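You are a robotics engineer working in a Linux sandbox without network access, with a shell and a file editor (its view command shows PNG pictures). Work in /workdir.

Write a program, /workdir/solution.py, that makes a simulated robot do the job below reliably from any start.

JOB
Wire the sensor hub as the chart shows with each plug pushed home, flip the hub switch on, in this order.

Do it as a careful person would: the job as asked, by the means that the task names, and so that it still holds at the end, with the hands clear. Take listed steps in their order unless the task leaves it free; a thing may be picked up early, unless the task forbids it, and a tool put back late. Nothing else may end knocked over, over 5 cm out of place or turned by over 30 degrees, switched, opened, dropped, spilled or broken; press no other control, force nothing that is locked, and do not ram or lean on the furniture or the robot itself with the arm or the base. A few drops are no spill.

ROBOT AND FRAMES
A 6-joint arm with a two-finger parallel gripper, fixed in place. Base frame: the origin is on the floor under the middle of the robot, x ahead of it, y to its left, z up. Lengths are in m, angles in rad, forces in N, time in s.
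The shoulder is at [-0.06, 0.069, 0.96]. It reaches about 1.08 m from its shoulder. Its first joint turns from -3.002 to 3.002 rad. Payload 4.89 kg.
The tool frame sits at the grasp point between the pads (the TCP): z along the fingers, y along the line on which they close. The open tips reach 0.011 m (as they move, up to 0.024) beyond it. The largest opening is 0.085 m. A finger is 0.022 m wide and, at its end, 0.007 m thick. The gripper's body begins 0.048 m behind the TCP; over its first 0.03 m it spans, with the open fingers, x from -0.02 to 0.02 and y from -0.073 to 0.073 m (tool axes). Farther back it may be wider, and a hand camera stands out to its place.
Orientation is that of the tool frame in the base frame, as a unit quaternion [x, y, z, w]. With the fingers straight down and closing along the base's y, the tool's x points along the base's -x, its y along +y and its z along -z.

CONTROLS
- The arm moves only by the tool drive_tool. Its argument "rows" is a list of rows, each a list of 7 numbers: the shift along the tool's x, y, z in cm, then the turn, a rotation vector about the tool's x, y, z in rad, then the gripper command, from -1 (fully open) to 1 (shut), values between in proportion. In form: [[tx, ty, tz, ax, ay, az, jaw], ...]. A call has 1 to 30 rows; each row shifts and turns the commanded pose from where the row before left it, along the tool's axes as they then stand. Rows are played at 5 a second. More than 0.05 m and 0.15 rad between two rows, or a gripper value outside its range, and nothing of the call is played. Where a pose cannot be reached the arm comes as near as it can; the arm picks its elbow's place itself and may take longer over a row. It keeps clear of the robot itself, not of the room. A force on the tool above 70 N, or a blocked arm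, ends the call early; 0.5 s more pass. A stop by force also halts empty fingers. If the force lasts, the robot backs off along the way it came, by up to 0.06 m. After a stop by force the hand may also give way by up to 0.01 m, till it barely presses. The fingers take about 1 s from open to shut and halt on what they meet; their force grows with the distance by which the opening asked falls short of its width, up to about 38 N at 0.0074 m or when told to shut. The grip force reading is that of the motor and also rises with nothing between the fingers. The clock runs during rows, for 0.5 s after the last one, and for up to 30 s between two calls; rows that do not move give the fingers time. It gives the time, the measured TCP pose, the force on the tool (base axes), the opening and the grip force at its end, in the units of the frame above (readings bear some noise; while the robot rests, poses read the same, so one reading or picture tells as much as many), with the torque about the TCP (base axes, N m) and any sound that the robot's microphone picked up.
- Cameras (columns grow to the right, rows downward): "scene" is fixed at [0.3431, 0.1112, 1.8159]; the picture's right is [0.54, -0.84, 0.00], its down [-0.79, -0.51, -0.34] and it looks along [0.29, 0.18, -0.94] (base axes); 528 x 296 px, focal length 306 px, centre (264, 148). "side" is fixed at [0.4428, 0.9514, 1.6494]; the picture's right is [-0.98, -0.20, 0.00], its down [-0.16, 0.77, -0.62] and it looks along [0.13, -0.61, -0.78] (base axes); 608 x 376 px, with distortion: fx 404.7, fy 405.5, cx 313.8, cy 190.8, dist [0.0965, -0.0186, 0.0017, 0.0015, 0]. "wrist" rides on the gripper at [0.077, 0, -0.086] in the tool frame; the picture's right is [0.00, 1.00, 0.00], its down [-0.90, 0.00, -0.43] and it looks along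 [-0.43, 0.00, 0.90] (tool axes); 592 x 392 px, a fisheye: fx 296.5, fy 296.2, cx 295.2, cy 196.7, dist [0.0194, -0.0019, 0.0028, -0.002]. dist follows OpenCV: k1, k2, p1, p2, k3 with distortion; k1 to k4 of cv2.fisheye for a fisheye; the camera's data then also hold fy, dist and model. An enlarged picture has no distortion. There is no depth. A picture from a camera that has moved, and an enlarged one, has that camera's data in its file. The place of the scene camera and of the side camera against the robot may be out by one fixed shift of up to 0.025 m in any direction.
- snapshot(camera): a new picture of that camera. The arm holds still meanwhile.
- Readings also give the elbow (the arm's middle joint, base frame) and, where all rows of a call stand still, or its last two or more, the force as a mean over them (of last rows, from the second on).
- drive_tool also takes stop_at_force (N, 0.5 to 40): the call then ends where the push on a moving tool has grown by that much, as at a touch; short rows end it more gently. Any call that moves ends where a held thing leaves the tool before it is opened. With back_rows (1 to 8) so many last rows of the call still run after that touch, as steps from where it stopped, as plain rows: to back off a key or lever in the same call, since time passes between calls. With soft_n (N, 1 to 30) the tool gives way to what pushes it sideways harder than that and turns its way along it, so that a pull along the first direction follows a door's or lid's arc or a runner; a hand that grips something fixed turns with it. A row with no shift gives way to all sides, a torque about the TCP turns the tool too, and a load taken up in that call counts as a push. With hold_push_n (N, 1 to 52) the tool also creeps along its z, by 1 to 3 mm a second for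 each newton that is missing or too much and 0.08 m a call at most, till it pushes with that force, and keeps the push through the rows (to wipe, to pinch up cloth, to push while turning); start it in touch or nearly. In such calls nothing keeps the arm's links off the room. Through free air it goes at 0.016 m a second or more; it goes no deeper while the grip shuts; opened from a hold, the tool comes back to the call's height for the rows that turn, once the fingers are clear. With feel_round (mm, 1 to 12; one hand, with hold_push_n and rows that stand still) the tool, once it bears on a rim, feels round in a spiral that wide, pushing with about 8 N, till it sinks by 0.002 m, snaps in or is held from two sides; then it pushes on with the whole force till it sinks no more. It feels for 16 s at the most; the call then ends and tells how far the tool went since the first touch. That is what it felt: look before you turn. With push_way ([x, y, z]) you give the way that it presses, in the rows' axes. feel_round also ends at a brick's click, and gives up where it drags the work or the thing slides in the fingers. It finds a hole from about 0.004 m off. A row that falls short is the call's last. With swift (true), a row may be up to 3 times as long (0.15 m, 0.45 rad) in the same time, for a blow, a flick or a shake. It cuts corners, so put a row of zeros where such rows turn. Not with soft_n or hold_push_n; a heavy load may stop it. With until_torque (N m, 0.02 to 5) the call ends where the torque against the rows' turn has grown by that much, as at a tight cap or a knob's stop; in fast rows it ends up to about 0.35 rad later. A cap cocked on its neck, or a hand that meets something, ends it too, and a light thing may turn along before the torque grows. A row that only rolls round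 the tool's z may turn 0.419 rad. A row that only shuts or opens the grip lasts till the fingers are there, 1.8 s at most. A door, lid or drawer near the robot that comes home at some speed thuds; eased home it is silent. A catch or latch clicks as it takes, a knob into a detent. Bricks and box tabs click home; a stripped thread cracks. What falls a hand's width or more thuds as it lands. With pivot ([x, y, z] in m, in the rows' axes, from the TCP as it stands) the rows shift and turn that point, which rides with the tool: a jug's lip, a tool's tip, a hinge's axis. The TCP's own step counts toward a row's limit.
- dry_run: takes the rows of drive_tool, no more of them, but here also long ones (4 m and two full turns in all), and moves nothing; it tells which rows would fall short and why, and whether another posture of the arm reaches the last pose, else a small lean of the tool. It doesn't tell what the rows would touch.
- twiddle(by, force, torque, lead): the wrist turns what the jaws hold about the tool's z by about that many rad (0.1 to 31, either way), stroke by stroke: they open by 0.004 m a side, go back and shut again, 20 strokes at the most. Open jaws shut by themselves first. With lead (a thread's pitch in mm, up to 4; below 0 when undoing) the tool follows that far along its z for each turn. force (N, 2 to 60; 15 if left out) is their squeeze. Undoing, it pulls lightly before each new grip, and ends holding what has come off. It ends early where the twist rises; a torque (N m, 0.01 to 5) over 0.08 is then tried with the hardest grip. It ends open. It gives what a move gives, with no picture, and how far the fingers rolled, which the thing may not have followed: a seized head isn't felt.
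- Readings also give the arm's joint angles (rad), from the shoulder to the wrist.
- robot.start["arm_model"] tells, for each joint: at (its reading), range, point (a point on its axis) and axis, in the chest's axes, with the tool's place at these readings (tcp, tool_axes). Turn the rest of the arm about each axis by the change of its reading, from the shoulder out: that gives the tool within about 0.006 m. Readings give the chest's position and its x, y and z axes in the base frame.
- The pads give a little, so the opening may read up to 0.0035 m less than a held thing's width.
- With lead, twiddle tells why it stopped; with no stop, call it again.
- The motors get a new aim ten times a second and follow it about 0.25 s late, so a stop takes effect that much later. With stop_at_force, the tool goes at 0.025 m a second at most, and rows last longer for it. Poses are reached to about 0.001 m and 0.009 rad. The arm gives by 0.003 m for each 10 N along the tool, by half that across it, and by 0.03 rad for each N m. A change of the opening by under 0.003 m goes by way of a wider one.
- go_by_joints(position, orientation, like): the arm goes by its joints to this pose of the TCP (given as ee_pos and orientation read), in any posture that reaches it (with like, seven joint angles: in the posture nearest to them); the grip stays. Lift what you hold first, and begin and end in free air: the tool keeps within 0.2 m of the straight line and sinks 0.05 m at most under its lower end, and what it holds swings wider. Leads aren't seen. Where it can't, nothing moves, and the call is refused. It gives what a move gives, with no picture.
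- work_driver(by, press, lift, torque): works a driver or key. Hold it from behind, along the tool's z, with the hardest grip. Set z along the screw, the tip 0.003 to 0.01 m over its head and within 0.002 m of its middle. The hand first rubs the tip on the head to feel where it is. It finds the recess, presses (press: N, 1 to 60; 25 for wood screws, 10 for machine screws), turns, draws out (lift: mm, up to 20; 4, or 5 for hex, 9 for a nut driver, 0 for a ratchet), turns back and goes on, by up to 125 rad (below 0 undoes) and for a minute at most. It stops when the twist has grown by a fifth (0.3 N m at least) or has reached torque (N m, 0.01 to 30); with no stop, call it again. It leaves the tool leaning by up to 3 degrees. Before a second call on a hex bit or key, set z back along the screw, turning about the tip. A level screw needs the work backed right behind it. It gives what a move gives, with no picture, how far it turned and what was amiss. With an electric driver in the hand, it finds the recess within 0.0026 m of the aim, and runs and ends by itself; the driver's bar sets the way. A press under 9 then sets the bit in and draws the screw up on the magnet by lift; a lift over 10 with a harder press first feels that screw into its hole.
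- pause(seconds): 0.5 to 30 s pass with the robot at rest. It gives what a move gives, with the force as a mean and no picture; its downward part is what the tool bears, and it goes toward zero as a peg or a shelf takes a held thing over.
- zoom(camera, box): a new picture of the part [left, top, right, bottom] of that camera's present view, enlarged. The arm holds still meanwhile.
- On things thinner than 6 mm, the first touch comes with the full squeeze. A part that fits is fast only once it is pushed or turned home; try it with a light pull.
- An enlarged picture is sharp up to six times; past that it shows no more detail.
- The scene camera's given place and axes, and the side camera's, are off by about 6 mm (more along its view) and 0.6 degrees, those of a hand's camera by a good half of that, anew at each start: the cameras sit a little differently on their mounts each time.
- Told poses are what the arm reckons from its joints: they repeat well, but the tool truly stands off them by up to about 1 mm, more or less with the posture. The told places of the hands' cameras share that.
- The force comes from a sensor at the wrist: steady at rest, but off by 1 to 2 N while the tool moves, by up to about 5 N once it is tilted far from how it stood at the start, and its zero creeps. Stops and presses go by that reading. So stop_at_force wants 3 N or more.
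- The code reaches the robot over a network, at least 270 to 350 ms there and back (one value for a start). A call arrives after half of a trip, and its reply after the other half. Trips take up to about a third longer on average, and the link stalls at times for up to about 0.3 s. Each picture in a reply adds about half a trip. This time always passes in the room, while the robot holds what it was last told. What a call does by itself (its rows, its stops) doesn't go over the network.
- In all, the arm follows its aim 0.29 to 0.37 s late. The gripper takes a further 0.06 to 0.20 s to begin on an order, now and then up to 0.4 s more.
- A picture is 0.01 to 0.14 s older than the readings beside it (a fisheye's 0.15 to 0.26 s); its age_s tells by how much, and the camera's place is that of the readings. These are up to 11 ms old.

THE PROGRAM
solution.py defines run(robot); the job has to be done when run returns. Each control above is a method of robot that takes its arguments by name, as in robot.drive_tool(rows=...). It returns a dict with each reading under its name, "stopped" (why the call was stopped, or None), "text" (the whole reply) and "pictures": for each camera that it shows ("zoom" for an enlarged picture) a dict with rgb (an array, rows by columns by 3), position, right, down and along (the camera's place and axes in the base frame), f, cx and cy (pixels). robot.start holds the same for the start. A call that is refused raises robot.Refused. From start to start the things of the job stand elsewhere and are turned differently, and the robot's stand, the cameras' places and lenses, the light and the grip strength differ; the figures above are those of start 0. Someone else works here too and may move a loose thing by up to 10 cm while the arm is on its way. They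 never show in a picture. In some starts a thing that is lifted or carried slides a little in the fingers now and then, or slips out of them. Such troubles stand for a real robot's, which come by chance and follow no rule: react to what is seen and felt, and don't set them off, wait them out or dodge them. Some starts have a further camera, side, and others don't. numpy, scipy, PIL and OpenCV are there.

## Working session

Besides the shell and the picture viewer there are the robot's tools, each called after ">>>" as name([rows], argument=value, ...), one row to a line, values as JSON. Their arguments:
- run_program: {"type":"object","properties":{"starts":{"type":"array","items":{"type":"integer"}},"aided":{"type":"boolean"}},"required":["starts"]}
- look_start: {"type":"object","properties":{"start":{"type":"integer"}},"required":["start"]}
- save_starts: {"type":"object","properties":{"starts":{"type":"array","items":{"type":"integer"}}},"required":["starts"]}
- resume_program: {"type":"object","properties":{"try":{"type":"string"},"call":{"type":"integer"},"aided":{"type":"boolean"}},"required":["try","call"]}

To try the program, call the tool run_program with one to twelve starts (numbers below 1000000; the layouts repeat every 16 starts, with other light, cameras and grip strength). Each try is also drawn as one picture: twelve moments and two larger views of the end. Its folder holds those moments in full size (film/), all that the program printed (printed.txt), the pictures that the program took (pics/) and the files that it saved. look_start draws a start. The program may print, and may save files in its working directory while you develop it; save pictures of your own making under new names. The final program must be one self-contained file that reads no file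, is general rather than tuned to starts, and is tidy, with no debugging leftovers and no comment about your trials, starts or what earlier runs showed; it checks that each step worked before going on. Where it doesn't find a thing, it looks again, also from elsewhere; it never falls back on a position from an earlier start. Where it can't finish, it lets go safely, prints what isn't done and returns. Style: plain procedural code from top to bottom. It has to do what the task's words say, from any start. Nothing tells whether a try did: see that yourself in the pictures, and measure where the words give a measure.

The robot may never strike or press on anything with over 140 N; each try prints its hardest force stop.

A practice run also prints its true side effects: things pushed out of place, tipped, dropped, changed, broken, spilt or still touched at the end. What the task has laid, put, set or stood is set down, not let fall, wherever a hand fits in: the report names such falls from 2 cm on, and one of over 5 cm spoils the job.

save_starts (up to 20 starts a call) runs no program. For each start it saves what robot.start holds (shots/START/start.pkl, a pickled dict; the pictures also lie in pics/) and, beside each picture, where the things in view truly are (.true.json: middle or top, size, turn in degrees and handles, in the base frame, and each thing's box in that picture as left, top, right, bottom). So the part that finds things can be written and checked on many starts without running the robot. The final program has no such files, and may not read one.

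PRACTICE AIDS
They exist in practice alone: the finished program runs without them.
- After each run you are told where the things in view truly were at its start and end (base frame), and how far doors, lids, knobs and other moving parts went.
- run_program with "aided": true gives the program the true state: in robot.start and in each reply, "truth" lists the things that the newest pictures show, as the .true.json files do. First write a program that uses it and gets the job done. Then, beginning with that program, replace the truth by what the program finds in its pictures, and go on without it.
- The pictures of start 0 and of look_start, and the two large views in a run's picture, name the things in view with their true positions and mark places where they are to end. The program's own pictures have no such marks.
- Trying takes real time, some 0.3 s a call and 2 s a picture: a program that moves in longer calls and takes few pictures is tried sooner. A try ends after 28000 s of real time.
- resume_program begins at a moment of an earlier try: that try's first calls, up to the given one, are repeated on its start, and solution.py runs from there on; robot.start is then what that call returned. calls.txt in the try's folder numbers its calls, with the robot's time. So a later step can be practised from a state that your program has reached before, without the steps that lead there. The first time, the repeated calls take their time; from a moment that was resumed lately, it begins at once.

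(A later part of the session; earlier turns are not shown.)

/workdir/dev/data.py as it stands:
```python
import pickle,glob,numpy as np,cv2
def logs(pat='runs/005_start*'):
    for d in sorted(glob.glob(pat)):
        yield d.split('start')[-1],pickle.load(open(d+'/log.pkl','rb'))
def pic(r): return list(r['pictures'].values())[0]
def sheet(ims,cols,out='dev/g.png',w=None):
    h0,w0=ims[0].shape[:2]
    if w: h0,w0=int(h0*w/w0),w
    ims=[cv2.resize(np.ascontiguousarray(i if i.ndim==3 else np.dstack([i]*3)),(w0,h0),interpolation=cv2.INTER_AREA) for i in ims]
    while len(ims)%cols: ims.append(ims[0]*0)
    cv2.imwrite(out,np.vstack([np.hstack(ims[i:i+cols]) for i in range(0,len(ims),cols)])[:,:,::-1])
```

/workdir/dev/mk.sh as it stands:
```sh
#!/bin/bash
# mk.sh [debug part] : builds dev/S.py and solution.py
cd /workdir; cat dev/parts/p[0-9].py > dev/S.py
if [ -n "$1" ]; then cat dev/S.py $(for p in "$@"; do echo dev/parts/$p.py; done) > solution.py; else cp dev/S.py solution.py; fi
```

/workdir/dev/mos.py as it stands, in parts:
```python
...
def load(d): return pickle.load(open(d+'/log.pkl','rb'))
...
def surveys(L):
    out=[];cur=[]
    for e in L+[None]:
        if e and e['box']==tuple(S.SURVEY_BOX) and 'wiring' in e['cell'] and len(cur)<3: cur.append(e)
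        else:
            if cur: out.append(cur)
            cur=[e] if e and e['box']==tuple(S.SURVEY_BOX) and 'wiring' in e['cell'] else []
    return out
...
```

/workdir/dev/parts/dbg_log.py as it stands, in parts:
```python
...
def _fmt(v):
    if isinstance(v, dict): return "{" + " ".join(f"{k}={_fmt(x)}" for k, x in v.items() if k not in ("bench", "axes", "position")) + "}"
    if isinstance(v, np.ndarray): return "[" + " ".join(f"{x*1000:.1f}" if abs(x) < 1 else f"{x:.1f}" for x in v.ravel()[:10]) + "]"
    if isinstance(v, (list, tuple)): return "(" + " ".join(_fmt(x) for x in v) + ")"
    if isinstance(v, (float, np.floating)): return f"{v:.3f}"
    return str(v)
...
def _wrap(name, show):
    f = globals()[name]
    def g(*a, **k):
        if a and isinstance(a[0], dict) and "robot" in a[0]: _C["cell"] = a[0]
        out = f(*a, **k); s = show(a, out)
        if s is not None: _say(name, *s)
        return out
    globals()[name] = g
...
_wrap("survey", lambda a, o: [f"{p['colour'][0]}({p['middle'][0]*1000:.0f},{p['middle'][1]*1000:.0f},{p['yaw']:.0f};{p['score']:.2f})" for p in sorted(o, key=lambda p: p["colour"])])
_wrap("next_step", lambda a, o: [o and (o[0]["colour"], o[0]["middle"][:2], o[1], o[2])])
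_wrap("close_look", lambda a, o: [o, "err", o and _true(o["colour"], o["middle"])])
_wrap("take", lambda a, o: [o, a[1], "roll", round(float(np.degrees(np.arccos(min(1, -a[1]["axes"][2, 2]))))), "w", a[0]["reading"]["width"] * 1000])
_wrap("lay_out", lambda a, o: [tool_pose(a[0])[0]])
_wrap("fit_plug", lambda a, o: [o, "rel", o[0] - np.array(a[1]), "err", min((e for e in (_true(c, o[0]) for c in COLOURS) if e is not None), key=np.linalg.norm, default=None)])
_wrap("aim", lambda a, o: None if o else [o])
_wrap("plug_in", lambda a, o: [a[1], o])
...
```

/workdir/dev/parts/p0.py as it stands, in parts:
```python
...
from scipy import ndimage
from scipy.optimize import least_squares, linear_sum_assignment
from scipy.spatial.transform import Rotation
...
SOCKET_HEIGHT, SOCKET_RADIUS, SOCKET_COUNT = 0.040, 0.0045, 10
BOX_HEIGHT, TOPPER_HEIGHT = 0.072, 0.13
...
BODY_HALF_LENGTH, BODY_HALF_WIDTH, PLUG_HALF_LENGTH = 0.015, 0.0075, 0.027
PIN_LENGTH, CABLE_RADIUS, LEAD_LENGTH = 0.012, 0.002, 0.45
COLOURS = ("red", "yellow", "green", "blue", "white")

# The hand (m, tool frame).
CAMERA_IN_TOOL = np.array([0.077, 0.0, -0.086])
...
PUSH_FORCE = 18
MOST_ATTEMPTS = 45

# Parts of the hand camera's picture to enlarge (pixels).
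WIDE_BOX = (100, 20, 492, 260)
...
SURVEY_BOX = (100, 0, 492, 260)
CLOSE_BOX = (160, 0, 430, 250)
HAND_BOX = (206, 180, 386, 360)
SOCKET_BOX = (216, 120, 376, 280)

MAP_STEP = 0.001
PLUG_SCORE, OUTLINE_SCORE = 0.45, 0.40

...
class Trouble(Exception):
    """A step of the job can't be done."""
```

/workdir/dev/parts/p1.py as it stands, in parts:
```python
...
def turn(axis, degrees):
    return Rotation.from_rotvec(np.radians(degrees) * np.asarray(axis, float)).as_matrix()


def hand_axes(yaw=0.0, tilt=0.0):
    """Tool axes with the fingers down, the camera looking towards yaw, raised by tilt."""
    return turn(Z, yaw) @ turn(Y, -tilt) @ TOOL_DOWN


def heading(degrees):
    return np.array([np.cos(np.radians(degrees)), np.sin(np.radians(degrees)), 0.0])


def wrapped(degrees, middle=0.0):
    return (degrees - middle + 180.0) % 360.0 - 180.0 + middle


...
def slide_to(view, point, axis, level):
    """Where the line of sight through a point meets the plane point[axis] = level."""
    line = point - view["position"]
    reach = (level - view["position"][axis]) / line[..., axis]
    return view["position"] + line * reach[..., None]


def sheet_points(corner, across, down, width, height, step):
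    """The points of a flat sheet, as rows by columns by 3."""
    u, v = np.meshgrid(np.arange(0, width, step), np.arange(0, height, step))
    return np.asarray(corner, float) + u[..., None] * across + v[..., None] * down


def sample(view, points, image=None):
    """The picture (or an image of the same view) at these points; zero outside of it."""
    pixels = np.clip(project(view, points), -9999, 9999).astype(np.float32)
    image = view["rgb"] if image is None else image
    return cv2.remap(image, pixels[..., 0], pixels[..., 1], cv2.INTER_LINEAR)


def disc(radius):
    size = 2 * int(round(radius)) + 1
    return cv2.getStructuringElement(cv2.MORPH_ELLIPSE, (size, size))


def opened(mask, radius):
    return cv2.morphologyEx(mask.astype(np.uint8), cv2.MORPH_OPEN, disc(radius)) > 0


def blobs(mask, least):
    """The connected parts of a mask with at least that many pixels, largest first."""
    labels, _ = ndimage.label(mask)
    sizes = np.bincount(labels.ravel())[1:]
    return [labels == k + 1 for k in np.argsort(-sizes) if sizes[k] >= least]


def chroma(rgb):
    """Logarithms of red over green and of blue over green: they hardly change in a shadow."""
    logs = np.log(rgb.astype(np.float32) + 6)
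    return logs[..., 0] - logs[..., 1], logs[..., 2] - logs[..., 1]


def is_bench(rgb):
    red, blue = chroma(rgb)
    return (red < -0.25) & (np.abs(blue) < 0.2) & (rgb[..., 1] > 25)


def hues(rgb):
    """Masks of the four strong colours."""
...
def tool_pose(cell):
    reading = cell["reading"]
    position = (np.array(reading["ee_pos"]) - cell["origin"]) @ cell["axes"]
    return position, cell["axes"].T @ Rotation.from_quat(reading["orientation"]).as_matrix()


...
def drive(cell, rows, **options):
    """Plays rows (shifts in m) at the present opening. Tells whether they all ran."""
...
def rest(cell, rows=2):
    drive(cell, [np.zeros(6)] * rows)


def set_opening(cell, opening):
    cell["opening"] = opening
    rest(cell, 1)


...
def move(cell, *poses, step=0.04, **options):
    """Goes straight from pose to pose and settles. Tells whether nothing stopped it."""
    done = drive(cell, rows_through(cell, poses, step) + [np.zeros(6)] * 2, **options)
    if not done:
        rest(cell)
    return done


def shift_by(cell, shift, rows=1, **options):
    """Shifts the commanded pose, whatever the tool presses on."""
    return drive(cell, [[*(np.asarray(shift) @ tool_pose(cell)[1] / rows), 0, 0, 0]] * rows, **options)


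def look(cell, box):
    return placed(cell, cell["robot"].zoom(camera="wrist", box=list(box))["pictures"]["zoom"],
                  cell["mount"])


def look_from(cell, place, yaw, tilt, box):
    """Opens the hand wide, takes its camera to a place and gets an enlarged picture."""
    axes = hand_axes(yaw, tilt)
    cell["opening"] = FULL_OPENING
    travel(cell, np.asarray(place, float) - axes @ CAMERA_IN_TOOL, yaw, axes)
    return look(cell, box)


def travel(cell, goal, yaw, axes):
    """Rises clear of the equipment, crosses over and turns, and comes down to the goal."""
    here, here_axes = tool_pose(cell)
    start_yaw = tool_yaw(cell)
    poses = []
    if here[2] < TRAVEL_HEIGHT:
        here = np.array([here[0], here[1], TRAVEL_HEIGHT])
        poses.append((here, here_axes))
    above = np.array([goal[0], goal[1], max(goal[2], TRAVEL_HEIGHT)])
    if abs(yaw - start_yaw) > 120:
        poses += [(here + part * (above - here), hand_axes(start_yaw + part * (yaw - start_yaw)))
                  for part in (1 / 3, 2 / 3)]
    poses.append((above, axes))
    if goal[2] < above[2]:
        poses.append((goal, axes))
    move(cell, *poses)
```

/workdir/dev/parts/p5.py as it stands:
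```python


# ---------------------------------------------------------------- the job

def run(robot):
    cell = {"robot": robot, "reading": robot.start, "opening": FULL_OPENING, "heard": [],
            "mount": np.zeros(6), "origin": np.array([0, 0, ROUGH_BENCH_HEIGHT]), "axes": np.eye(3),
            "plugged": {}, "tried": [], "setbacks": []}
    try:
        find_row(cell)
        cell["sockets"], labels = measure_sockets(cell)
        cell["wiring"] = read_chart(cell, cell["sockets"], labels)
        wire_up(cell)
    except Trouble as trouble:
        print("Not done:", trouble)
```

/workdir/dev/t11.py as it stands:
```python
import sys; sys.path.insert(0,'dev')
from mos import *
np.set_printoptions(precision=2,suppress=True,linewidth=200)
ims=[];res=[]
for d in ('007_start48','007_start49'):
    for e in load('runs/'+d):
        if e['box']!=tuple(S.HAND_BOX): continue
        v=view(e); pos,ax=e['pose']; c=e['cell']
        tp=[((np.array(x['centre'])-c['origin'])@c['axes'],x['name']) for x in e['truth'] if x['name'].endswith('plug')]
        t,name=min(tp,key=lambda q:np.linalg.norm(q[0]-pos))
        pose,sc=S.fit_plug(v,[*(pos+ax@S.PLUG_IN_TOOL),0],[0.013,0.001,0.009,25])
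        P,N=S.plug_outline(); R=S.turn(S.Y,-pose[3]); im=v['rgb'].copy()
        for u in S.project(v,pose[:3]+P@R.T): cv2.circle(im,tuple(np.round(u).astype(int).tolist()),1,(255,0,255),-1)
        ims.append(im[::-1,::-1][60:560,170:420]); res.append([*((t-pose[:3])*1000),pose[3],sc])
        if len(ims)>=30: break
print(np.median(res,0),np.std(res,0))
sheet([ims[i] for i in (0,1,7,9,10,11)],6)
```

```bash
cd /workdir; cp -r dev/parts dev/parts_v1; python3 - <<'E'
s=open('dev/parts/p1.py').read()
a=s.index("def look_from("); b=s.index("def travel(")
s=s[:a]+'''def in_reach(cell, position, axes):
    wrist = position - WRIST_SETBACK * axes[:, 2]
    return np.linalg.norm(wrist - shoulder(cell)) < WRIST_REACH


def shoulder(cell):
    start = cell["robot"].start
    point = np.array(start["chest position"]) + np.array(start["arm_model"]["point"][0]) @ start["chest axes"]
    return (point - cell["origin"]) @ cell["axes"]


def yaw_limits(cell, position, axes):
    """The least and the greatest yaw that the wrist's joint allows at this place."""
    x, y, _ = position - WRIST_SETBACK * axes[:, 2] - shoulder(cell)
    middle = np.degrees(np.arctan2(y, x) - np.arcsin(min(WRIST_OFFSET / np.hypot(x, y), 1)))
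    return middle - WRIST_RANGE, middle + WRIST_RANGE


def look_from(cell, place, yaw, tilt, box):
    """Opens the hand wide, takes its camera to a place and gets an enlarged picture."""
    axes = hand_axes(yaw, tilt)
    cell["opening"] = FULL_OPENING
    travel(cell, np.asarray(place, float) - axes @ CAMERA_IN_TOOL, yaw, axes)
    return look(cell, box)


def look_at(cell, target, offset, box):
    """Looks down at a target from that far off, or from as near to there as the arm reaches."""
    place = np.asarray(target, float) + offset
    for _ in range(30):
        x, y, z = target - place
        axes = turn(X, np.degrees(np.arctan2(y, -z))) @ hand_axes(0, np.degrees(np.arctan2(x, np.hypot(y, z))) - 10)
        if in_reach(cell, place - axes @ CAMERA_IN_TOOL, axes):
            break
        inward = (shoulder(cell) - place) * [1, 1, 0]
        place += 0.01 * inward / np.linalg.norm(inward)
    cell["opening"] = FULL_OPENING
    travel(cell, place - axes @ CAMERA_IN_TOOL, 0, axes)
    return look(cell, box)


'''+s[b:]
s=s.replace('''    if abs(yaw - start_yaw) > 120:
        poses += [(here + part * (above - here), hand_axes(start_yaw + part * (yaw - start_yaw)))
                  for part in (1 / 3, 2 / 3)]
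    poses.append((above, axes))
''','''    poses += [(here + part * (above - here), between(here_axes, start_yaw, axes, yaw, part))
              for part in ((1 / 3, 2 / 3, 1) if abs(yaw - start_yaw) > 120 else (1,))]
''')
s=s.replace('''def heading(degrees):''','''def between(axes, yaw, other_axes, other_yaw, part):
    """Tool axes part of the way from one attitude to another, going round as the yaws count."""
    lean, other_lean = turn(Z, -yaw) @ axes, turn(Z, -other_yaw) @ other_axes
    change = Rotation.from_matrix(lean.T @ other_lean).as_rotvec()
    return turn(Z, yaw + part * (other_yaw - yaw)) @ lean @ Rotation.from_rotvec(part * change).as_matrix()


def heading(degrees):''')
open('dev/parts/p1.py','w').write(s)

s=open('dev/parts/p0.py').read()
a=s.index("# The hand (m"); b=s.index("# Parts of the hand")
s=s[:a]+'''# The arm and the hand (m, degrees).
WRIST_SETBACK, WRIST_OFFSET, WRIST_REACH, WRIST_RANGE = 0.242, 0.13, 0.90, 168
CAMERA_IN_TOOL = np.array([0.077, 0.0, -0.086])
FINGER_SLOPE = 0.15
FULL_OPENING, GRASP_OPENING, SHUT = 0.085, 0.024, 0.0
TIP_REACH, PAD_HALF_WIDTH, FINGER_THICKNESS = 0.0235, 0.011, 0.007

# The way of working (m, degrees, N).
TRAVEL_HEIGHT, SWING_HEIGHT, CARRY_HEIGHT = 0.14, 0.17, 0.08
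LANE = -0.075
LEAN = 15
GRIP_DEPTH = 0.019
PUSH_FORCE, SNAG_FORCE = 18, 15
MOST_ATTEMPTS = 45

'''+s[b:]
s=s.replace("CLOSE_BOX = (160, 0, 430, 250)","CLOSE_BOX = (176, 0, 416, 236)").replace("PLUG_SCORE, OUTLINE_SCORE = 0.45, 0.40","PLUG_SCORE, OUTLINE_SCORE = 0.45, 0.32")
s=s.replace("import least_squares, linear_sum_assignment","import least_squares, linear_sum_assignment, minimize")
open('dev/parts/p0.py','w').write(s)
E
cat > dev/parts/p3.py <<'E'


# ---------------------------------------------------------------- finding plugs

def bench_map(view, middle, reach):
    """The bench round a point as seen from above: where each colour is, and any other thing."""
    corner = [middle[0] - reach, middle[1] - reach, BODY_HALF_WIDTH]
    points = sheet_points(corner, X, Y, 2 * reach, 2 * reach, MAP_STEP)
    picture = cv2.GaussianBlur(view["rgb"], (0, 0), 0.8)
    picture[max(int(view["centre"][1] + FINGER_SLOPE * view["f"]), 0):] = 0
    rgb = sample(view, points, picture)
    red, blue = chroma(rgb)
    in_front = points[..., 0] < -0.002
    bench = opened(is_bench(rgb), 3) & in_front
    if not bench.any():
        return None
    tint = np.median(red[bench])
    bench &= red < 0.7 * tint
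    whole = blobs(cv2.morphologyEx(bench.astype(np.uint8), cv2.MORPH_CLOSE, disc(10)), 1)[0]
    outline = cv2.convexHull(np.argwhere(whole)[:, ::-1].astype(np.int32))
    top = cv2.erode(cv2.fillConvexPoly(np.zeros(bench.shape, np.uint8), outline, 1), disc(1)) > 0
    nearest = ndimage.distance_transform_edt(~(bench & top), return_distances=False, return_indices=True)
    light = np.log(rgb.sum(-1) + 18.0)
    light -= cv2.GaussianBlur(light[tuple(nearest)], (0, 0), 6)
    colours = {colour: mask & in_front for colour, mask in hues(rgb).items()}
    strong = np.any(list(colours.values()), 0)
    grey = top & ~strong & (red > 0.5 * tint)
    colours["white"] = grey & (light > 0.2)
    dark = (light < -0.3) & (red > 0.65 * tint) & (np.hypot(red, blue) < 0.45) & (rgb.max(-1) > 0)
    return {"view": view, "points": points, "top": top, "colours": colours, "things": grey | strong, "dark": dark}


def on_map(bench, image, points):
    """The values of one of a bench map's images where these points show in it."""
    flat = slide_to(bench["view"], points, 2, BODY_HALF_WIDTH) - bench["points"][0, 0]
    return ndimage.map_coordinates(image, np.moveaxis(flat[..., 1::-1] / MAP_STEP, -1, 0), float, order=1)


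def plug_pattern():
    """Points round a plug whose pin is at +x, with weights for its own colour, for dark and for any thing."""
    y, x = np.mgrid[-14:15, -40:41] * MAP_STEP
    body = (np.abs(x) < BODY_HALF_LENGTH) & (np.abs(y) < BODY_HALF_WIDTH)
    axis = np.abs(y) < 0.0035
    rim = (np.abs(x) < BODY_HALF_LENGTH + 0.006) & ~body & ~axis
    pin, boot = (axis & (side * x > 0.017) & (side * x < 0.026) for side in (1, -1))
    tail = (np.abs(y) < 0.0015) & (x < -0.029)
    parts = ([(body, 0.6), (rim, -0.4), (tail, 0.12), (boot, -0.2)], [(boot, 0.3), (pin, -0.08)],
             [(pin, 0.1)])
    weights = np.dstack([sum(part * weight / part.sum() for part, weight in layer) for layer in parts])
    return np.dstack([x, y, 0 * x]), weights.astype(np.float32)


def plug_layers(bench, colour):
    layers = np.dstack([bench["colours"][colour], bench["dark"], bench["things"]])
    return cv2.GaussianBlur(layers.astype(np.float32), (0, 0), 1)


def best_match(layers, spot, reach):
    """The best match of the plug's pattern within reach of a pixel: score, pixel and yaw."""
    _, weights = plug_pattern()
    half = np.array(weights.shape[1::-1]) // 2 + reach
    matches = []
    for yaw in range(-180, 180, 4):
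        frame = turn(Z, yaw)[:2, :2]
        patch = cv2.warpAffine(layers, np.column_stack([frame, spot - frame @ half]), (2 * half + 1).tolist(),
                               flags=cv2.INTER_LINEAR | cv2.WARP_INVERSE_MAP)
        _, score, _, place = cv2.minMaxLoc(cv2.matchTemplate(patch, weights, cv2.TM_CCORR))
        matches.append((score, spot + frame @ (np.array(place) - reach), yaw))
    return max(matches, key=lambda match: match[0])


def plugs_on(bench, colour):
    """The plugs of one colour on a bench map, each with its middle, its pin's yaw and a score."""
    layers = plug_layers(bench, colour)
    searched = np.ones(layers.shape[:2], np.float32)
    plugs = []
    for _ in range(8):
        density = cv2.GaussianBlur(layers[..., 0], (0, 0), 6) * searched
        _, peak, _, spot = cv2.minMaxLoc(density)
        if peak < 0.45:
            break
        score, pixel, yaw = best_match(layers, np.array(spot), 16)
        if score < PLUG_SCORE:
            cv2.circle(searched, spot, 18, 0, -1)
            continue
        middle = bench["points"][0, 0] + np.append(pixel * MAP_STEP, 0)
        x, y, _ = np.moveaxis((bench["points"] - middle) @ turn(Z, yaw), -1, 0)
        layers[(np.abs(x) < PLUG_HALF_LENGTH) & (np.abs(y) < BODY_HALF_WIDTH + 0.001)] = 0
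        plugs.append({"colour": colour, "middle": middle, "yaw": yaw, "pitch": 0, "score": score, "bench": bench})
    return plugs


def loose_plugs(cell, bench, colours):
    """The plugs on a bench map, without those in sockets."""
    if bench is None:
        return []
    taken = [slide_to(bench["view"], np.array([-BODY_HALF_LENGTH, y, SOCKET_HEIGHT]), 2, BODY_HALF_WIDTH)
             for y in cell["plugged"]]
    return [plug for colour in colours for plug in plugs_on(bench, colour)
            if all(np.linalg.norm(plug["middle"] - place) > 0.018 for place in taken)]


def survey(cell, colours, aside):
    """Looks along the whole bench for loose plugs of these colours, at most as many as are missing."""
    stations = np.mean(cell["sockets"]) + aside + np.array([-0.27, 0.03, 0.33])
    if tool_pose(cell)[0][1] > stations[1]:
        stations = stations[::-1]
    seen = []
    for y in stations:
        view = look_at(cell, [-0.145, y, 0.0], 0.38 * Z, SURVEY_BOX)
        seen += loose_plugs(cell, bench_map(view, [-0.16, y], 0.25), colours)

    def slant(plug):
        return np.linalg.norm((plug["middle"] - plug["bench"]["view"]["position"])[:2])

    plugs = []
    for plug in sorted(seen, key=lambda plug: 0.7 * slant(plug) - plug["score"]):
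        same = [other for other in plugs if other["colour"] == plug["colour"]]
        apart = [0.012 if other["bench"] is plug["bench"] else 0.026 for other in same]
        if len(same) < len(free_sockets(cell, plug["colour"])) and all(
                np.linalg.norm(plug["middle"] - other["middle"]) > least for other, least in zip(same, apart)):
            plugs.append(plug)
    return plugs


def free_sockets(cell, colour):
    return [y for y in cell["wiring"][colour] if y not in cell["plugged"]]


def plug_axes(yaw, pitch):
    return turn(Z, yaw) @ turn(Y, -pitch)


def close_look(cell, plug):
    """Finds a plug again from close above, and its height and pitch from a second view. Or gives None."""
    target = plug["middle"] * [1, 1, 0]
    first = bench_map(look_at(cell, target, [-0.01, 0.0, 0.29], CLOSE_BOX), target, 0.13)
    plug = min(loose_plugs(cell, first, [plug["colour"]]), default=None,
               key=lambda other: np.linalg.norm(other["middle"] - target))
    if plug is None or np.linalg.norm(plug["middle"] - target) > 0.03:
        return None
    eye = first["view"]["position"]
    offset = eye - target + [-0.06, -0.13 if target[1] > -0.1 else 0.13, -0.03]
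    second = bench_map(look_at(cell, target, offset, CLOSE_BOX), target, 0.08)
    if second is None:
        return None
    points, weights = plug_pattern()
    maps = [(bench, plug_layers(bench, plug["colour"])) for bench in (first, second)]

    def mismatch(pose):
        spots = pose[:3] / 1000 + points @ plug_axes(*2 * pose[3:]).T
        return -sum((on_map(bench, layers[..., k], spots) * weights[..., k]).sum()
                    for bench, layers in maps for k in range(3)) / 2

    line = plug["middle"] - eye
    start = min((np.array([*1000 * (eye + line * (z - eye[2]) / line[2]), plug["yaw"] / 2, pitch / 2])
                 for z in np.arange(0.0075, 0.05, 0.004) for pitch in (-24, -12, 0, 12, 24)), key=mismatch)
    fit = minimize(mismatch, start, method="Nelder-Mead",
                   options={"initial_simplex": start + 2 * np.eye(6, 5), "xatol": 0.1, "fatol": 0.001})
    if -fit.fun < PLUG_SCORE:
        return None
    middle = np.append(fit.x[:2] / 1000, max(fit.x[2] / 1000, BODY_HALF_WIDTH))
    steepest = np.degrees(np.arcsin(min((middle[2] - BODY_HALF_WIDTH) / BODY_HALF_LENGTH, 0.6)))
    return {**plug, "middle": middle, "yaw": 2 * fit.x[3], "pitch": np.clip(2 * fit.x[4], -steepest, steepest),
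            "score": -fit.fun}


def cable_track(plug, steps):
    """Follows the cable from a plug's boot, 1 cm a step. Gives points on it, each with the yaw towards the plug."""
    bench, yaw = plug["bench"], plug["yaw"]
    own = cv2.GaussianBlur(bench["colours"][plug["colour"]].astype(np.float32), (0, 0), 1.5)
    boot = plug["middle"] - PLUG_HALF_LENGTH * plug_axes(yaw, plug["pitch"])[:, 0]
    point = slide_to(bench["view"], boot, 2, CABLE_RADIUS)
    track = []
    for _ in range(steps):
        yaws = yaw + np.arange(-32, 33, 4)
        rays = point - np.linspace(0.004, 0.022, 10)[:, None, None] * np.array([heading(a) for a in yaws])
        cover = on_map(bench, own, rays).mean(0)
        if cover.max() < 0.3:
            break
        yaw = yaws[cover.argmax()]
        point = point - 0.01 * heading(yaw)
        track.append((point, yaw))
    return track


def plug_outline(sight):
    """Points and outward normals of a plug's outline as seen from behind and above. Its pin is at +x."""
    ahead = np.array([-sight[2], 0.0, sight[0]]) / np.hypot(sight[0], sight[2])
    edges = []

    def line(start, end, rounding, normal, count):
        edges.extend((point + rounding * normal, normal) for point in np.linspace(start, end, count))

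    def arc(x, radius, rounding, sign, count):
        for angle in np.linspace(-0.9, 0.9, count):
            across, up = np.sin(angle) * Y, np.cos(angle)
            normal = sign * (across + up * ahead)
            edges.append((x * X + radius * (across + up * Z) + rounding * normal, normal))

    line([0.0117, -0.0045, 0.0042], [0.0117, 0.0045, 0.0042], 0.0033, ahead, 16)
    arc(0.0253, 0.0022, 0.0017, 1, 12)
    arc(-BODY_HALF_LENGTH, 0.0049, 0, 1, 16)
    arc(-PLUG_HALF_LENGTH, 0.0031, 0, -1, 8)
    for side in (-Y, Y):
        line(0.0042 * (side + Z) + 0.0117 * X, 0.0042 * (side + Z) - 0.0117 * X, 0.0029, side, 8)
        line(0.0042 * (side + Z) - 0.0117 * X, 0.0042 * (side - Z) - 0.0117 * X, 0.0031, side, 6)
        line(0.0046 * side - [0.0117, 0, 0.0042], 0.0052 * side - [0.0117, 0, 0.0042], 0.003, -ahead, 3)
        line(0.0039 * side + 0.022 * X, 0.0039 * side + 0.025 * X, 0, side, 5)
        line(0.0047 * side - 0.016 * X, 0.0033 * side - 0.026 * X, 0, side, 9)
    return [np.array(part) for part in zip(*edges)]


def fit_outline(view, outline, guess, spans):
    """Searches that far round a guess (x, y, z, pitch) for the pose at which the picture changes most
    sharply across an outline. Gives the pose and that contrast."""
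    points, normals = outline
    red, blue = chroma(view["rgb"])
    features = np.dstack([red, blue, 0.7 * np.log(view["rgb"].sum(-1, np.float32) + 18)])
    pose, spans, steps = np.array(guess, float), np.array(spans, float), np.array([0.001, 0.001, 0.001, 5.0])
    for blur in (0.0007, 0.00035, 0.0002):
        ranges = [np.arange(-round(span / step), round(span / step) + 1) * step for span, step in zip(spans, steps)]
        poses = pose + np.stack(np.meshgrid(*ranges), -1).reshape(-1, 4)
        axes = Rotation.from_rotvec(np.radians(poses[:, 3:]) * -Y).as_matrix()
        image = cv2.GaussianBlur(features, (0, 0), blur * view["f"] / np.linalg.norm(pose[:3] - view["position"]))
        outside, inside = (sample(view, poses[:, None, :3] + (points + gap * normals) @ axes.transpose(0, 2, 1), image)
                           for gap in (blur, -blur))
        change = np.linalg.norm(outside - inside, axis=-1)
        scores = (change / (change + 0.25)).mean(1)
        pose = poses[scores.argmax()]
        spans, steps = np.minimum(spans, steps * [3.2, 0.8, 3.2, 1.2]), steps / 2.5
    return pose, scores.max()


def plug_seen(view, colour, guess, spans):
    """The pose (x, y, z, pitch) of a plug that points at the sockets, if it shows near the guess."""
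    pose, score = fit_outline(view, plug_outline(guess[:3] - view["position"]), guess, spans)
    top = sheet_points([-0.009, -0.004, BODY_HALF_WIDTH], X, Y, 0.018, 0.008, 0.001)
    masks = hues(sample(view, pose[:3] + top @ plug_axes(0, pose[3]).T))
    masks["white"] = ~np.any(list(masks.values()), 0)
    return pose if score > OUTLINE_SCORE and max(masks, key=lambda name: masks[name].mean()) == colour else None


def hole_seen(view, socket):
    """The middle of a socket's hole, corrected by this view if it shows there."""
    angles = np.linspace(0, 2 * np.pi, 48, endpoint=False)
    normals = np.outer(np.sin(angles), Y) + np.outer(np.cos(angles), Z)
    known = np.array([0.0, socket, SOCKET_HEIGHT])
    pose, score = fit_outline(view, (SOCKET_RADIUS * normals, normals), [*known, 0], [0, 0.003, 0.004, 0])
    return known + (pose[:3] - known) * [0, 1, 0.5] if score > 0.4 else known
E
cat > dev/parts/p4.py <<'E'


# ---------------------------------------------------------------- choosing a hold

def obstacle_points(cell):
    """Points on the faces of the row, on what stands on top of it and on the plugs in their sockets."""
    along = np.arange(cell["sockets"][0] - 0.035, cell["sockets"][-1] + 0.035, 0.01)
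    profile = [(0.0, z) for z in np.linspace(0.01, BOX_HEIGHT, 6)] + [(0.018, 0.10), (0.018, TOPPER_HEIGHT)]
    points = [(x, y, z) for x, z in profile for y in along]
    for y in cell["plugged"]:
        points += [(-x, y + side * BODY_HALF_WIDTH, SOCKET_HEIGHT + BODY_HALF_WIDTH)
                   for x in (0.0, 0.01, 0.02, 0.03) for side in (-1, 1)]
        points += [(-x, y, SOCKET_HEIGHT) for x in (0.04, 0.05)]
    return np.array(points)


def hand_fits(cell, obstacles, position, axes, opening, margin):
    """Whether the hand reaches this pose and, come along its fingers, keeps clear of the obstacle points."""
    x, y, z = ((obstacles - position) @ axes).T
    height = TIP_REACH - z
    half = opening / 2
    across = np.interp(height, [0, 0.0375, 0.052, 0.095], [half + FINGER_THICKNESS, half + 0.015, half + 0.032, 0.066])
    depth = np.select([height < 0.042, height < 0.10], [PAD_HALF_WIDTH, 0.019], 0.04)
    fingers = (height > -margin) & (np.abs(y) < across + margin) & (np.abs(x) < depth + margin)
    camera = (height > 0.085) & (np.abs(y) < 0.04) & (x > 0) & (x < 0.105)
    return in_reach(cell, position - 0.01 * axes[:, 2], axes) and not (fingers | camera).any()


def clutter_at(plug, point, yaw, half_width):
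    """What is in the way of fingers at this point: a cost, and whether they come down on a cable."""
    bench = plug["bench"]
    if "thick" not in bench:
        bench["thick"] = opened(bench["things"], 4)
        bench["cables"] = {colour: opened(mask, 1) for colour, mask in bench["colours"].items()}
    along, across = np.mgrid[-0.012:0.0121:0.001, -0.024:0.0241:0.001]
    points = point + along[..., None] * heading(yaw) + across[..., None] * heading(yaw + 90)
    beside = (np.abs(across) > half_width + 0.003) & (np.abs(across) < GRASP_OPENING / 2 + 0.009)
    inside = beside & (np.abs(across) < GRASP_OPENING / 2 + 0.003)
    over = (np.abs(across) < half_width) & ((points - plug["middle"]) @ heading(plug["yaw"]) < 0.013)
    things, thick = on_map(bench, bench["things"], points), on_map(bench, bench["thick"], points)
    crossing = sum(on_map(bench, mask, points) for colour, mask in bench["cables"].items() if colour != plug["colour"])
    care = 1 if half_width > CABLE_RADIUS else 4
    cost = 40 * thick[beside].mean() + care * (2 * things[beside].mean() + 3 * things[inside].mean())
    return cost + 30 * (crossing * over).mean() * 3, things[beside].mean() > 0.01


def hand_pose(cell, obstacles, point, yaw, pitch, floor):
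    """A pose for taking hold round a point, its tips over the floor, rolled as little as the obstacles allow."""
    corners = np.array([(x * PAD_HALF_WIDTH, y * (GRASP_OPENING / 2 + FINGER_THICKNESS), TIP_REACH)
                        for x in (-1, 1) for y in (-1, 1)])
    for roll in sorted(range(-24, 25, 4), key=abs):
        axes = turn(heading(yaw), roll) @ hand_axes(yaw, pitch)
        position = point - GRIP_DEPTH * axes[:, 2]
        rise = max(floor - (position + corners @ axes.T)[:, 2].min(), 0) / -axes[2, 2]
        position -= rise * axes[:, 2]
        if rise < 0.0075 and hand_fits(cell, obstacles, position, axes, GRASP_OPENING, 0.003):
            return {"position": position, "axes": axes, "yaw": yaw, "point": point,
                    "cost": abs(roll) / 12 + 100 * rise + 2 * repeats(cell, point)}
    return None


def repeats(cell, point):
    """How often the fingers have gone to this point already."""
    return sum(np.linalg.norm(point - other) < 0.005 for other in cell["tried"])


def wrist_yaws(cell, point, yaw, lean):
    """The ways in which the wrist can take up a yaw, or nearly."""
    least, most = yaw_limits(cell, point, hand_axes(yaw, lean))
    return [np.clip(way, least, most) for way in wrapped(yaw) + np.array([-360, 0, 360]) if least - 13 < way < most + 13]


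def body_holds(cell, plug, socket, middle_yaw):
    """The holds on a plug's body. Those that are ready serve for plugging in, the others to lay it out anew."""
    obstacles = obstacle_points(cell)
    home = np.array([-BODY_HALF_LENGTH, socket, SOCKET_HEIGHT])
    holds = []
    for offset in (-0.001, -0.004, -0.007, 0.002, 0.008, 0.014, -0.014, -0.020):
        point = plug["middle"] + offset * plug_axes(plug["yaw"], plug["pitch"])[:, 0]
        clutter, on_cable = clutter_at(plug, point, plug["yaw"], BODY_HALF_WIDTH)
        for way, lean in ((1, LEAN), (1, 5), (1, 25), (-1, 0), (-1, LEAN)):
            tilt = np.clip(lean + way * plug["pitch"], -25, 35)
            lean = tilt - way * plug["pitch"]
            grip = (offset * X - GRIP_DEPTH * hand_axes(0, lean)[:, 2])
            ready = way > 0 and abs(offset + 0.0025) < 0.005 and 0 < lean < 30 and in_reach(
                cell, home + grip, hand_axes(0, lean))
            for yaw in wrist_yaws(cell, point, plug["yaw"] + 90 * (1 - way), tilt):
                hold = hand_pose(cell, obstacles, point, yaw, tilt, 0.004 if on_cable else 0.001)
                if hold:
                    hold["cost"] += clutter + 40 * abs(offset + 0.001) + abs(lean - LEAN) / 15
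                    hold["cost"] += (abs(yaw - middle_yaw) > 180) + (0 if ready else 3.5)
                    holds.append({**hold, "ready": ready, "lean": lean, "grip": grip, "way": way})
    return holds


def cable_holds(cell, plug, first, last, best):
    """The holds on a plug's cable, from the first to the last centimetre behind its boot."""
    obstacles = obstacle_points(cell)
    holds = []
    for k, (point, cable_yaw) in list(enumerate(cable_track(plug, last)))[first:]:
        clutter, _ = clutter_at(plug, point, cable_yaw, CABLE_RADIUS)
        if on_map(plug["bench"], plug["bench"]["top"], point[None] - 0.01 * X)[0] > 0.5:
            hold = hand_pose(cell, obstacles, point, wrapped(2 * cable_yaw) / 2, 0, 0.0)
            if hold and hold["position"][2] < TIP_REACH + 0.002:
                hold["cost"] += 4.5 + clutter + 0.3 * abs(k - best)
                holds.append({**hold, "ready": False, "way": 0})
    return holds


def cheapest(holds):
    return min(holds, key=lambda hold: hold["cost"], default=None)


# ---------------------------------------------------------------- choosing the next step

def hanging_line(cell, colour):
    """Points along where a lead lies, seen from above, once both its plugs are in."""
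    right, left = cell["wiring"][colour]
    depth = 0.02 + np.sqrt((LEAD_LENGTH / 2 - 0.005) ** 2 - ((left - right) / 2) ** 2)
    part = np.sin(np.linspace(-np.pi / 2, np.pi / 2, 60))
    x = -0.04 - (depth - 0.04) * (1 - part ** 2)
    return np.column_stack([x, (right + left) / 2 + part * (left - right) / 2, 0 * x])


def room_needed(cell, pair, colours, gap):
    """How far along y to draw a lead back so that these other leads won't come to lie on its plugs.

    A lead whose sockets are behind it must also come out from under them, or it would hook round them.
    """
    back = -np.sign(sum(heading(plug["yaw"])[1] for plug in pair))
    behind = back * (np.mean(cell["wiring"][pair[0]["colour"]]) - pair[0]["middle"][1]) > 0
    line = np.vstack([hanging_line(cell, colour) for colour in colours])
    for shift in back * np.arange(0, 0.26, 0.01):
        ways = np.vstack([line - plug["middle"] * [1, 1, 0] - shift * Y for plug in pair])
        blocked = behind and ((np.abs(ways[:, 0]) < gap) & (back * ways[:, 1] > 0)).any()
        if np.linalg.norm(ways, axis=1).min() > gap and not blocked:
            return shift
    return 0.0


def next_lead(cell, plugs):
    """A lead that is begun comes first, then those near the sockets, unless plugs lie before their sockets."""
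    def cost(colour):
        own = [plug["middle"][0] for plug in plugs if plug["colour"] == colour]
        free = free_sockets(cell, colour)
        delay = 0.7 * cell["setbacks"].count(colour) + 3 * (len(free) - len(own))
        if len(free) == 1:
            return delay - 5
        others = [plug["middle"] for plug in plugs if plug["colour"] != colour]
        return delay - 12 * np.mean(own) + sum(np.exp(-((y - socket) / 0.09) ** 2) * np.clip(1 + x / 0.17, 0, 1)
                                               for x, y, _ in others for socket in free)

    return min({plug["colour"] for plug in plugs}, key=cost)


def next_plug(cell, pair):
    """The plug of a lead to take next, its socket, and the middle of the yaws from which it turns without a loop.

    The left plug goes to the left socket. The one with the longer way goes first: that opens the lead's
    bend and draws its twin after it, towards the sockets and away from the bench's edge.
    """
    right, left = cell["wiring"][pair[0]["colour"]]
    free = free_sockets(cell, pair[0]["colour"])
    if len(free) == 1:
        return pair[0], free[0], 110 if free[0] == left else -110
    leftwards = sum(heading(plug["yaw"] + 90) for plug in pair)
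    pair = sorted(pair, key=lambda plug: plug["middle"] @ leftwards)
    if np.mean([plug["middle"][1] for plug in pair]) < (right + left) / 2:
        return pair[-1], left, 0
    return pair[0], right, 0


# ---------------------------------------------------------------- handling plugs

def heard(cell, sound):
    return any(sound in line for line in cell["heard"])


def holds_body(cell):
    return abs(cell["reading"]["width"] - 2 * BODY_HALF_WIDTH) < 0.0022


def let_go(cell):
    """Opens the fingers a little and draws them back along their own way."""
    set_opening(cell, max(GRASP_OPENING, cell["reading"]["width"] + 0.003))
    shift_by(cell, -0.04 * tool_pose(cell)[1][:, 2], 2)
    rest(cell)


def take(cell, hold):
    """Closes the fingers at a hold. Tells whether they have what they went for."""
    position, axes = hold["position"], hold["axes"]
    cell["tried"].append(hold["point"])
    cell["opening"] = GRASP_OPENING
    travel(cell, position - 0.035 * axes[:, 2], hold["yaw"], axes)
    move(cell, (position, axes), step=0.005, stop_at_force=8)
    if tool_pose(cell)[0][2] < position[2] + 0.005:
        set_opening(cell, SHUT)
        rest(cell)
        width = cell["reading"]["width"]
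        if holds_body(cell) if hold["ready"] else 0.0015 < width < (0.018 if hold["way"] else 0.006):
            return True
    let_go(cell)
    return False


def set_down(cell):
    """Lowers what the fingers hold to the bench and leaves it there."""
    position, axes = tool_pose(cell)
    move(cell, (position * [1, 1, 0] + (TIP_REACH + 0.004) * Z, axes), step=0.005, stop_at_force=5)
    let_go(cell)


def carry(cell, hold, goal, yaw, axes, height):
    """Takes what is held to a pose: first low, out from under other leads, then turning at the given height."""
    start = tool_pose(cell)[0]
    low = min(height, CARRY_HEIGHT)
    poses = []
    for along, inward, turned, z in ((0, 0, 0, low - 0.02), (0.22, 0.6, 0, low), (0.45, 1, 0.25, height),
                                     (0.65, 1, 0.6, height), (0.9, 1, 1, height), (1, 1, 1, goal[2])):
        x, y, _ = start + (goal - start) * [inward, along, 0]
        poses.append((np.array([x, y, max(z, start[2])]), between(hold["axes"], hold["yaw"], axes, yaw, turned)))
    return move(cell, *poses, step=0.015, stop_at_force=SNAG_FORCE)


def drag(cell, hold, goal, yaw):
    """Takes what is held low over the bench to a new place and leaves it there."""
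    start, axes = tool_pose(cell)
    lifted = max(start[2], TIP_REACH) + 0.02
    move(cell, (np.append(start[:2], lifted), axes),
         *[(np.append(start[:2] + part * (goal[:2] - start[:2]), lifted),
            between(axes, hold["yaw"], hand_axes(yaw), yaw, part)) for part in (0.5, 1)],
         step=0.015, stop_at_force=SNAG_FORCE)
    set_down(cell)


def draw_back(cell, pair, shift):
    """Draws a whole lead along the bench by its cable, held near its bend."""
    middle = np.mean([plug["middle"] - 0.11 * heading(plug["yaw"]) for plug in pair], 0) * [1, 1, 0]
    bench = bench_map(look_at(cell, middle, 0.38 * Z, SURVEY_BOX), middle, 0.2)
    plugs = loose_plugs(cell, bench, [pair[0]["colour"]])
    hold = cheapest([hold for plug in plugs for hold in cable_holds(cell, plug, 8, 18, 16)])
    if hold and take(cell, hold):
        outer = np.mean([plug["middle"][0] for plug in pair]) < -0.12
        x = np.clip(hold["point"][0], -0.2, -0.16 if outer else -0.07)
        drag(cell, hold, np.array([x, hold["point"][1] + shift]), 90 * np.sign(hold["yaw"]))


def lay_out(cell, plug, hold):
    """Takes a plug, or draws it by its cable, to a clear spot where the hand gets at it better."""
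    bench = plug["bench"]
    crowd = cv2.GaussianBlur((bench["things"] | ~bench["top"]).astype(np.float32), (0, 0), 14)
    shifts = np.array([length * heading(way) for length in (0.05, 0.07, 0.09) for way in range(0, 360, 20)])
    spots = plug["middle"] + shifts
    costs = 4 * on_map(bench, crowd, spots) + 10 * np.abs(spots[:, 0] + 0.14) + 5 * np.linalg.norm(shifts, axis=1)
    costs += 10 * (hold["point"][0] + shifts[:, 0] > LANE)
    for y in cell["wiring"][plug["colour"]]:
        if y in cell["plugged"]:
            costs += 30 * np.maximum(np.linalg.norm(spots - y * Y, axis=1) - 0.7 * LEAD_LENGTH, 0)
    if not hold["way"]:
        away = hold["point"] - plug["middle"]
        costs -= 2 * shifts @ away / np.linalg.norm(shifts, axis=1) / np.linalg.norm(away)
    twist = np.clip(-wrapped(plug["yaw"]), -45, 45) if hold["way"] else 0
    drag(cell, hold, hold["point"] + shifts[costs.argmin()], np.clip(hold["yaw"] + twist, -130, 130))


def line_up(cell, pose, hole):
    """Lines the held plug up with a hole, as level as the hand has room for. Tells whether that worked."""
    position, axes = tool_pose(cell)
    pin = pose[:3] + (PLUG_HALF_LENGTH - 0.003) * plug_axes(0, pose[3])[:, 0]
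    obstacles = obstacle_points(cell)
    for left_over in (0, 3, -3, 6, -6, 9, -9):
        level = turn(Y, pose[3] - left_over)
        home = hole + (PIN_LENGTH - 0.003) * X + level @ (position - pin)
        if hand_fits(cell, obstacles, home, level @ axes, 2 * BODY_HALF_WIDTH, 0.001):
            return move(cell, (home - (PIN_LENGTH + 0.004) * X, level @ axes), step=0.01)
    return False


def push_home(cell):
    """Pushes the lined-up plug in, feeling for the hole if the pin meets its rim."""
    before = len(cell["heard"])
    shift_by(cell, (PIN_LENGTH + 0.010) * X, 8, stop_at_force=PUSH_FORCE)
    if not any("snap" in line for line in cell["heard"][before:]) and holds_body(cell):
        way = [float(value) for value in X @ tool_pose(cell)[1]]
        drive(cell, [np.zeros(6)] * 5, hold_push_n=PUSH_FORCE, feel_round=4, push_way=way)
    return any("snap" in line for line in cell["heard"][before:])


def plug_in(cell, colour, hold, socket):
    """Carries the held plug to its socket and pushes it home, or else lays it down again."""
    axes = hand_axes(0, hold["lean"])
    lane = np.array([LANE, socket, CARRY_HEIGHT])
    front = np.array([-PLUG_HALF_LENGTH - 0.028, socket, SOCKET_HEIGHT])
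    swings = len(free_sockets(cell, colour)) == 2
    if carry(cell, hold, lane, 0, axes, SWING_HEIGHT if swings else CARRY_HEIGHT):
        for _ in range(3):
            move(cell, (front + hold["grip"], axes), step=0.015)
            if not holds_body(cell):
                break
            view = look(cell, HAND_BOX)
            pose = plug_seen(view, colour, np.append(front, 0), [0.012, 0.002, 0.009, 25])
            if pose is None or not line_up(cell, pose, hole_seen(view, socket)):
                break
            if push_home(cell):
                cell["plugged"][socket] = colour
                let_go(cell)
                return True
            shift_by(cell, -0.02 * X, 3)
            rest(cell)
        move(cell, (lane - 0.02 * X, hand_axes(0, 5)), step=0.015)
    set_down(cell)
    return False


def check_socket(cell, socket):
    """Looks whether a plug still sits home. One that has crept out is pushed in again."""
    colour = cell["plugged"].pop(socket)
    home = np.array([-BODY_HALF_LENGTH, socket, SOCKET_HEIGHT])
    for aside in (0.0, 0.015, -0.015):
        view = look_at(cell, home, [-0.10, aside, 0.17], SOCKET_BOX)
        pose = plug_seen(view, colour, np.append(home - 0.005 * X, 0), [0.008, 0.003, 0, 0])
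        if pose is not None and pose[0] > home[0] - 0.0025:
            cell["plugged"][socket] = colour
            return
        if pose is not None:
            axes = hand_axes(0, LEAN)
            hold = {"position": pose[:3] - GRIP_DEPTH * axes[:, 2], "axes": axes, "yaw": 0, "point": pose[:3]}
            if take(cell, {**hold, "ready": True}):
                shift_by(cell, (home[0] - pose[0] + 0.006) * X, 6, stop_at_force=PUSH_FORCE)
                let_go(cell)


def make_room(cell, plugs, colour):
    """Draws back one lead whose plugs this lead would come to lie on. Tells whether there was one."""
    for other in COLOURS:
        pair = [plug for plug in plugs if plug["colour"] == other]
        if other != colour and len(pair) == 2 and cell["drawn"].count((other, colour)) < 2:
            if room_needed(cell, pair, [colour], 0.03):
                cell["drawn"].append((other, colour))
                draw_back(cell, pair, room_needed(cell, pair, [colour], 0.06) or room_needed(cell, pair, [colour], 0.03))
                return True
    return False


def wire_up(cell):
    """Plugs in lead after lead until a look at each socket finds its plug home."""
    for attempt in range(MOST_ATTEMPTS):
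        if heard(cell, "pop") or len(cell["plugged"]) == SOCKET_COUNT:
            cell["heard"].clear()
            for socket in sorted(cell["plugged"]):
                check_socket(cell, socket)
        missing = [colour for colour in COLOURS if free_sockets(cell, colour)]
        if not missing:
            return
        plugs = survey(cell, missing, 0.04 * (attempt % 3 - 1))
        if not plugs:
            continue
        colour = next_lead(cell, plugs)
        if len(free_sockets(cell, colour)) == 2 and make_room(cell, plugs, colour):
            continue
        plug, socket, middle_yaw = next_plug(cell, [plug for plug in plugs if plug["colour"] == colour])
        plug = close_look(cell, plug)
        hold = plug and cheapest(body_holds(cell, plug, socket, middle_yaw) + cable_holds(cell, plug, 1, 10, 2))
        if hold and take(cell, hold):
            if not hold["ready"]:
                lay_out(cell, plug, hold)
            elif plug_in(cell, colour, hold, socket):
                continue
        cell["setbacks"].append(colour)
    raise Trouble("not all leads are plugged in")
E
sed -i 's/"tried": \[\], "setbacks": \[\]}/"tried": [], "setbacks": [], "drawn": []}/' dev/parts/p5.py
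python3 - <<'E'
s=open('/workdir/dev/parts/p0.py').read()
s=s.replace("SOCKET_BOX = (216, 120, 376, 280)","SOCKET_BOX = (216, 37, 376, 197)").replace("MOST_ATTEMPTS = 45","MOST_ATTEMPTS = 22")
open('/workdir/dev/parts/p0.py','w').write(s)
s=open('/workdir/dev/parts/dbg_log.py').read()
a=s.index('_wrap("next_step"'); b=s.index('_wrap("close_look"')
s=s[:a]+'''_wrap("next_plug", lambda a, o: [o[0]["colour"], o[0]["middle"][:2], o[1], o[2]])
_wrap("draw_back", lambda a, o: [a[1][0]["colour"], a[2]])
_wrap("hole_seen", lambda a, o: [o - [0, a[1], .04]])
'''+s[b:]
s=s.replace('_wrap("fit_plug", lambda a, o: [o, "rel"','_wrap("fit_outline", lambda a, o: None if len(a[1][0]) == 48 else [o, "rel"').replace("o[0] - np.array(a[1])","o[0] - np.array(a[2])").replace('_wrap("aim"','_wrap("line_up"')
s=s.replace('("bench", "axes", "position")','("bench", "axes", "position", "grip")').replace('"roll", round','"tilt", round')
s=s.replace('if isinstance(v, np.ndarray): return "[" + " ".join(f"{x*1000:.1f}" if abs(x) < 1 else f"{x:.1f}" for x in v.ravel()[:10]) + "]"','if isinstance(v, np.ndarray): return "[" + " ".join(f"{x*1000:.1f}" if abs(x) < 1 and not (v.size == 4 and i == 3) else f"{x:.1f}" for i, x in enumerate(v.ravel()[:10])) + "]"')
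s=s.replace('if isinstance(v, (float, np.floating)): return f"{v:.3f}"','if isinstance(v, (float, np.floating)): return f"{v:.3f}" if abs(v) < 1 else f"{v:.1f}"')
open('/workdir/dev/parts/dbg_log.py','w').write(s)
E
dev/mk.sh dbg_log; python3 dev/t10.py | sed 's/np.float64//g' | cut -c1-130 | grep -v "^miss ..... *green \[-[234]"; python3 dev/t11.py 2>&1 | tail -1
```

```text
miss 30_0 red [-40.5 148.3   7.2]
miss 30_1 red [-40.5 148.3   7.2]
miss 36_0 red [-22.4 172.8   6.6]
miss 36_1 red [-22.4 172.8   6.6]
9.34165072441101
277 [ 45.   47.   59.7  91.2 100.8] [ 2.4  4.6 11.4]
low (0.4504616856575012, (8.349540089148533), '31_1', 'blue', array([-166. ,  240.9,    7.5]), -172)
low (0.4583997428417206, (11.437482875351675), '26green', 'red', array([-47.1, 111.8,   7.5]), 0)
low (0.46283209323883057, (6.065318550046785), '22white', 'blue', array([-171.9,  278.2,    7.5]), -60)
low (0.46629300713539124, (2.0880461182789243), '21green', 'yellow', array([-173.3, -123.9,    7.5]), 60)
low (0.4695427715778351, (4.926260476037102), '36_1', 'blue', array([-135. ,  244. ,    7.5]), 0)
low (0.47036212682724, (4.343943499306718), '29_0', 'red', array([-54.6, 114.7,   7.5]), -100)
low (0.4705125391483307, (11.373466200145607), '23green', 'red', array([-55.1, 104.8,   7.5]), 0)
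low (0.4711780846118927, (2.1996224666229587), '36_1', 'blue', array([-172.2,  242.9,    7.5]), -84)
AttributeError: module 'S' has no attribute 'fit_plug'. Did you mean: 'next_plug'?
```

```bash
cd /workdir; cat > dev/t13.py <<'E'
import sys,time; sys.path.insert(0,'dev')
from mos import *
np.set_printoptions(precision=1,suppress=True,linewidth=200)
def tplugs(e):
    c=e['cell']; return [(x['name'].split()[0],(np.array(x['centre'])-c['origin'])@c['axes']) for x in e['truth'] if x['name'].endswith('plug')]
mode=sys.argv[1]
for d in sys.argv[2:]:
    L=load('runs/'+d)
    if 's' in mode:
      for es in surveys(L)[:22]:
        cell=dict(es[-1]['cell']); it=iter(es)
        S.look_at=lambda *a: view(next(it)); ys=[view(e)['position'][1] for e in es]
        S.tool_pose=lambda c:(np.array([0,9 if ys[0]>ys[-1] else -9,0]),None)
        cols=[c for c in S.COLOURS if S.free_sockets(cell,c)]
        P=S.survey(cell,cols,0); T={(c,tuple(q.round(3))) for e in es for c,q in tplugs(e) if c in cols and not(abs(q[2]-.04)<.003 and q[0]>-.02)}
        out=[]
        for p in P:
            dd=min([np.linalg.norm((p['middle']-q)[:2]) for c,q in T if c==p['colour']]+[9])
            if dd>.015: out.append('FALSE %s %s %.2f'%(p['colour'],p['middle'][:2]*1000,p['score']))
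        for c,q in T:
            if not any(p['colour']==c and np.linalg.norm((p['middle']-q)[:2])<.015 for p in P) and q[2]>-.02: out.append('miss %s %s'%(c,np.array(q)*1000))
        if out: print(d,es[-1]['n'],*out)
    if 'h' in mode:
      res=[]
      for e in L:
        if e['box']!=tuple(S.HAND_BOX): continue
        v=view(e); pos,ax=e['pose']; c,t=min(tplugs(e),key=lambda q:np.linalg.norm(q[1]-pos)); g=np.append(pos+ax[:,2]*.018,0)
        pose,sc=S.fit_outline(v,S.plug_outline(g[:3]-v['position']),g,[0.012,0.002,0.009,25])
        y=min(e['cell']['sockets'],key=lambda y:abs(y-pos[1])); h=S.hole_seen(v,y)-[0,y,.04]
        res.append([*((t-pose[:3])*1000),pose[3],sc*100,*h[1:]*1000])
      print(d,len(res),np.median(res,0),np.std(res,0),np.min(res,0),np.max(res,0))
E
time python3 dev/t13.py sh 007_start48 007_start49
```

```text
007_start48 148 miss white [-205.  160.    7.] miss white [-144.  173.    7.]
007_start48 415 FALSE blue [-273.    10.5] 0.49
007_start48 17 [ 0.5 -1.9 -0.7  0.  60.5  0.4  0.1] [0.6 0.4 0.6 6.3 4.2 0.1 0.2] [ -0.8  -2.3  -1.8 -22.2  49.5   0.   -0.3] [ 1.7 -1.1 -0.   6.6 67.2  0.6  0.3]
007_start49 370 FALSE white [-149.1   96.9] 0.52
007_start49 385 FALSE white [-158.2  102.9] 0.49
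007_start49 406 FALSE white [-199.  114.] 0.52
007_start49 14 [ 0.5  0.3 -0.1  2.  55.2  0.   0. ] [0.6 0.4 2.5 9.8 5.5 0.1 0.1] [-0.5 -0.4 -7.9 -7.2 42.6 -0.2  0. ] [ 1.8  1.   1.9 31.  60.9  0.2  0.2]
real	1m59.792s
user	1m53.530s
sys	0m4.475s
```

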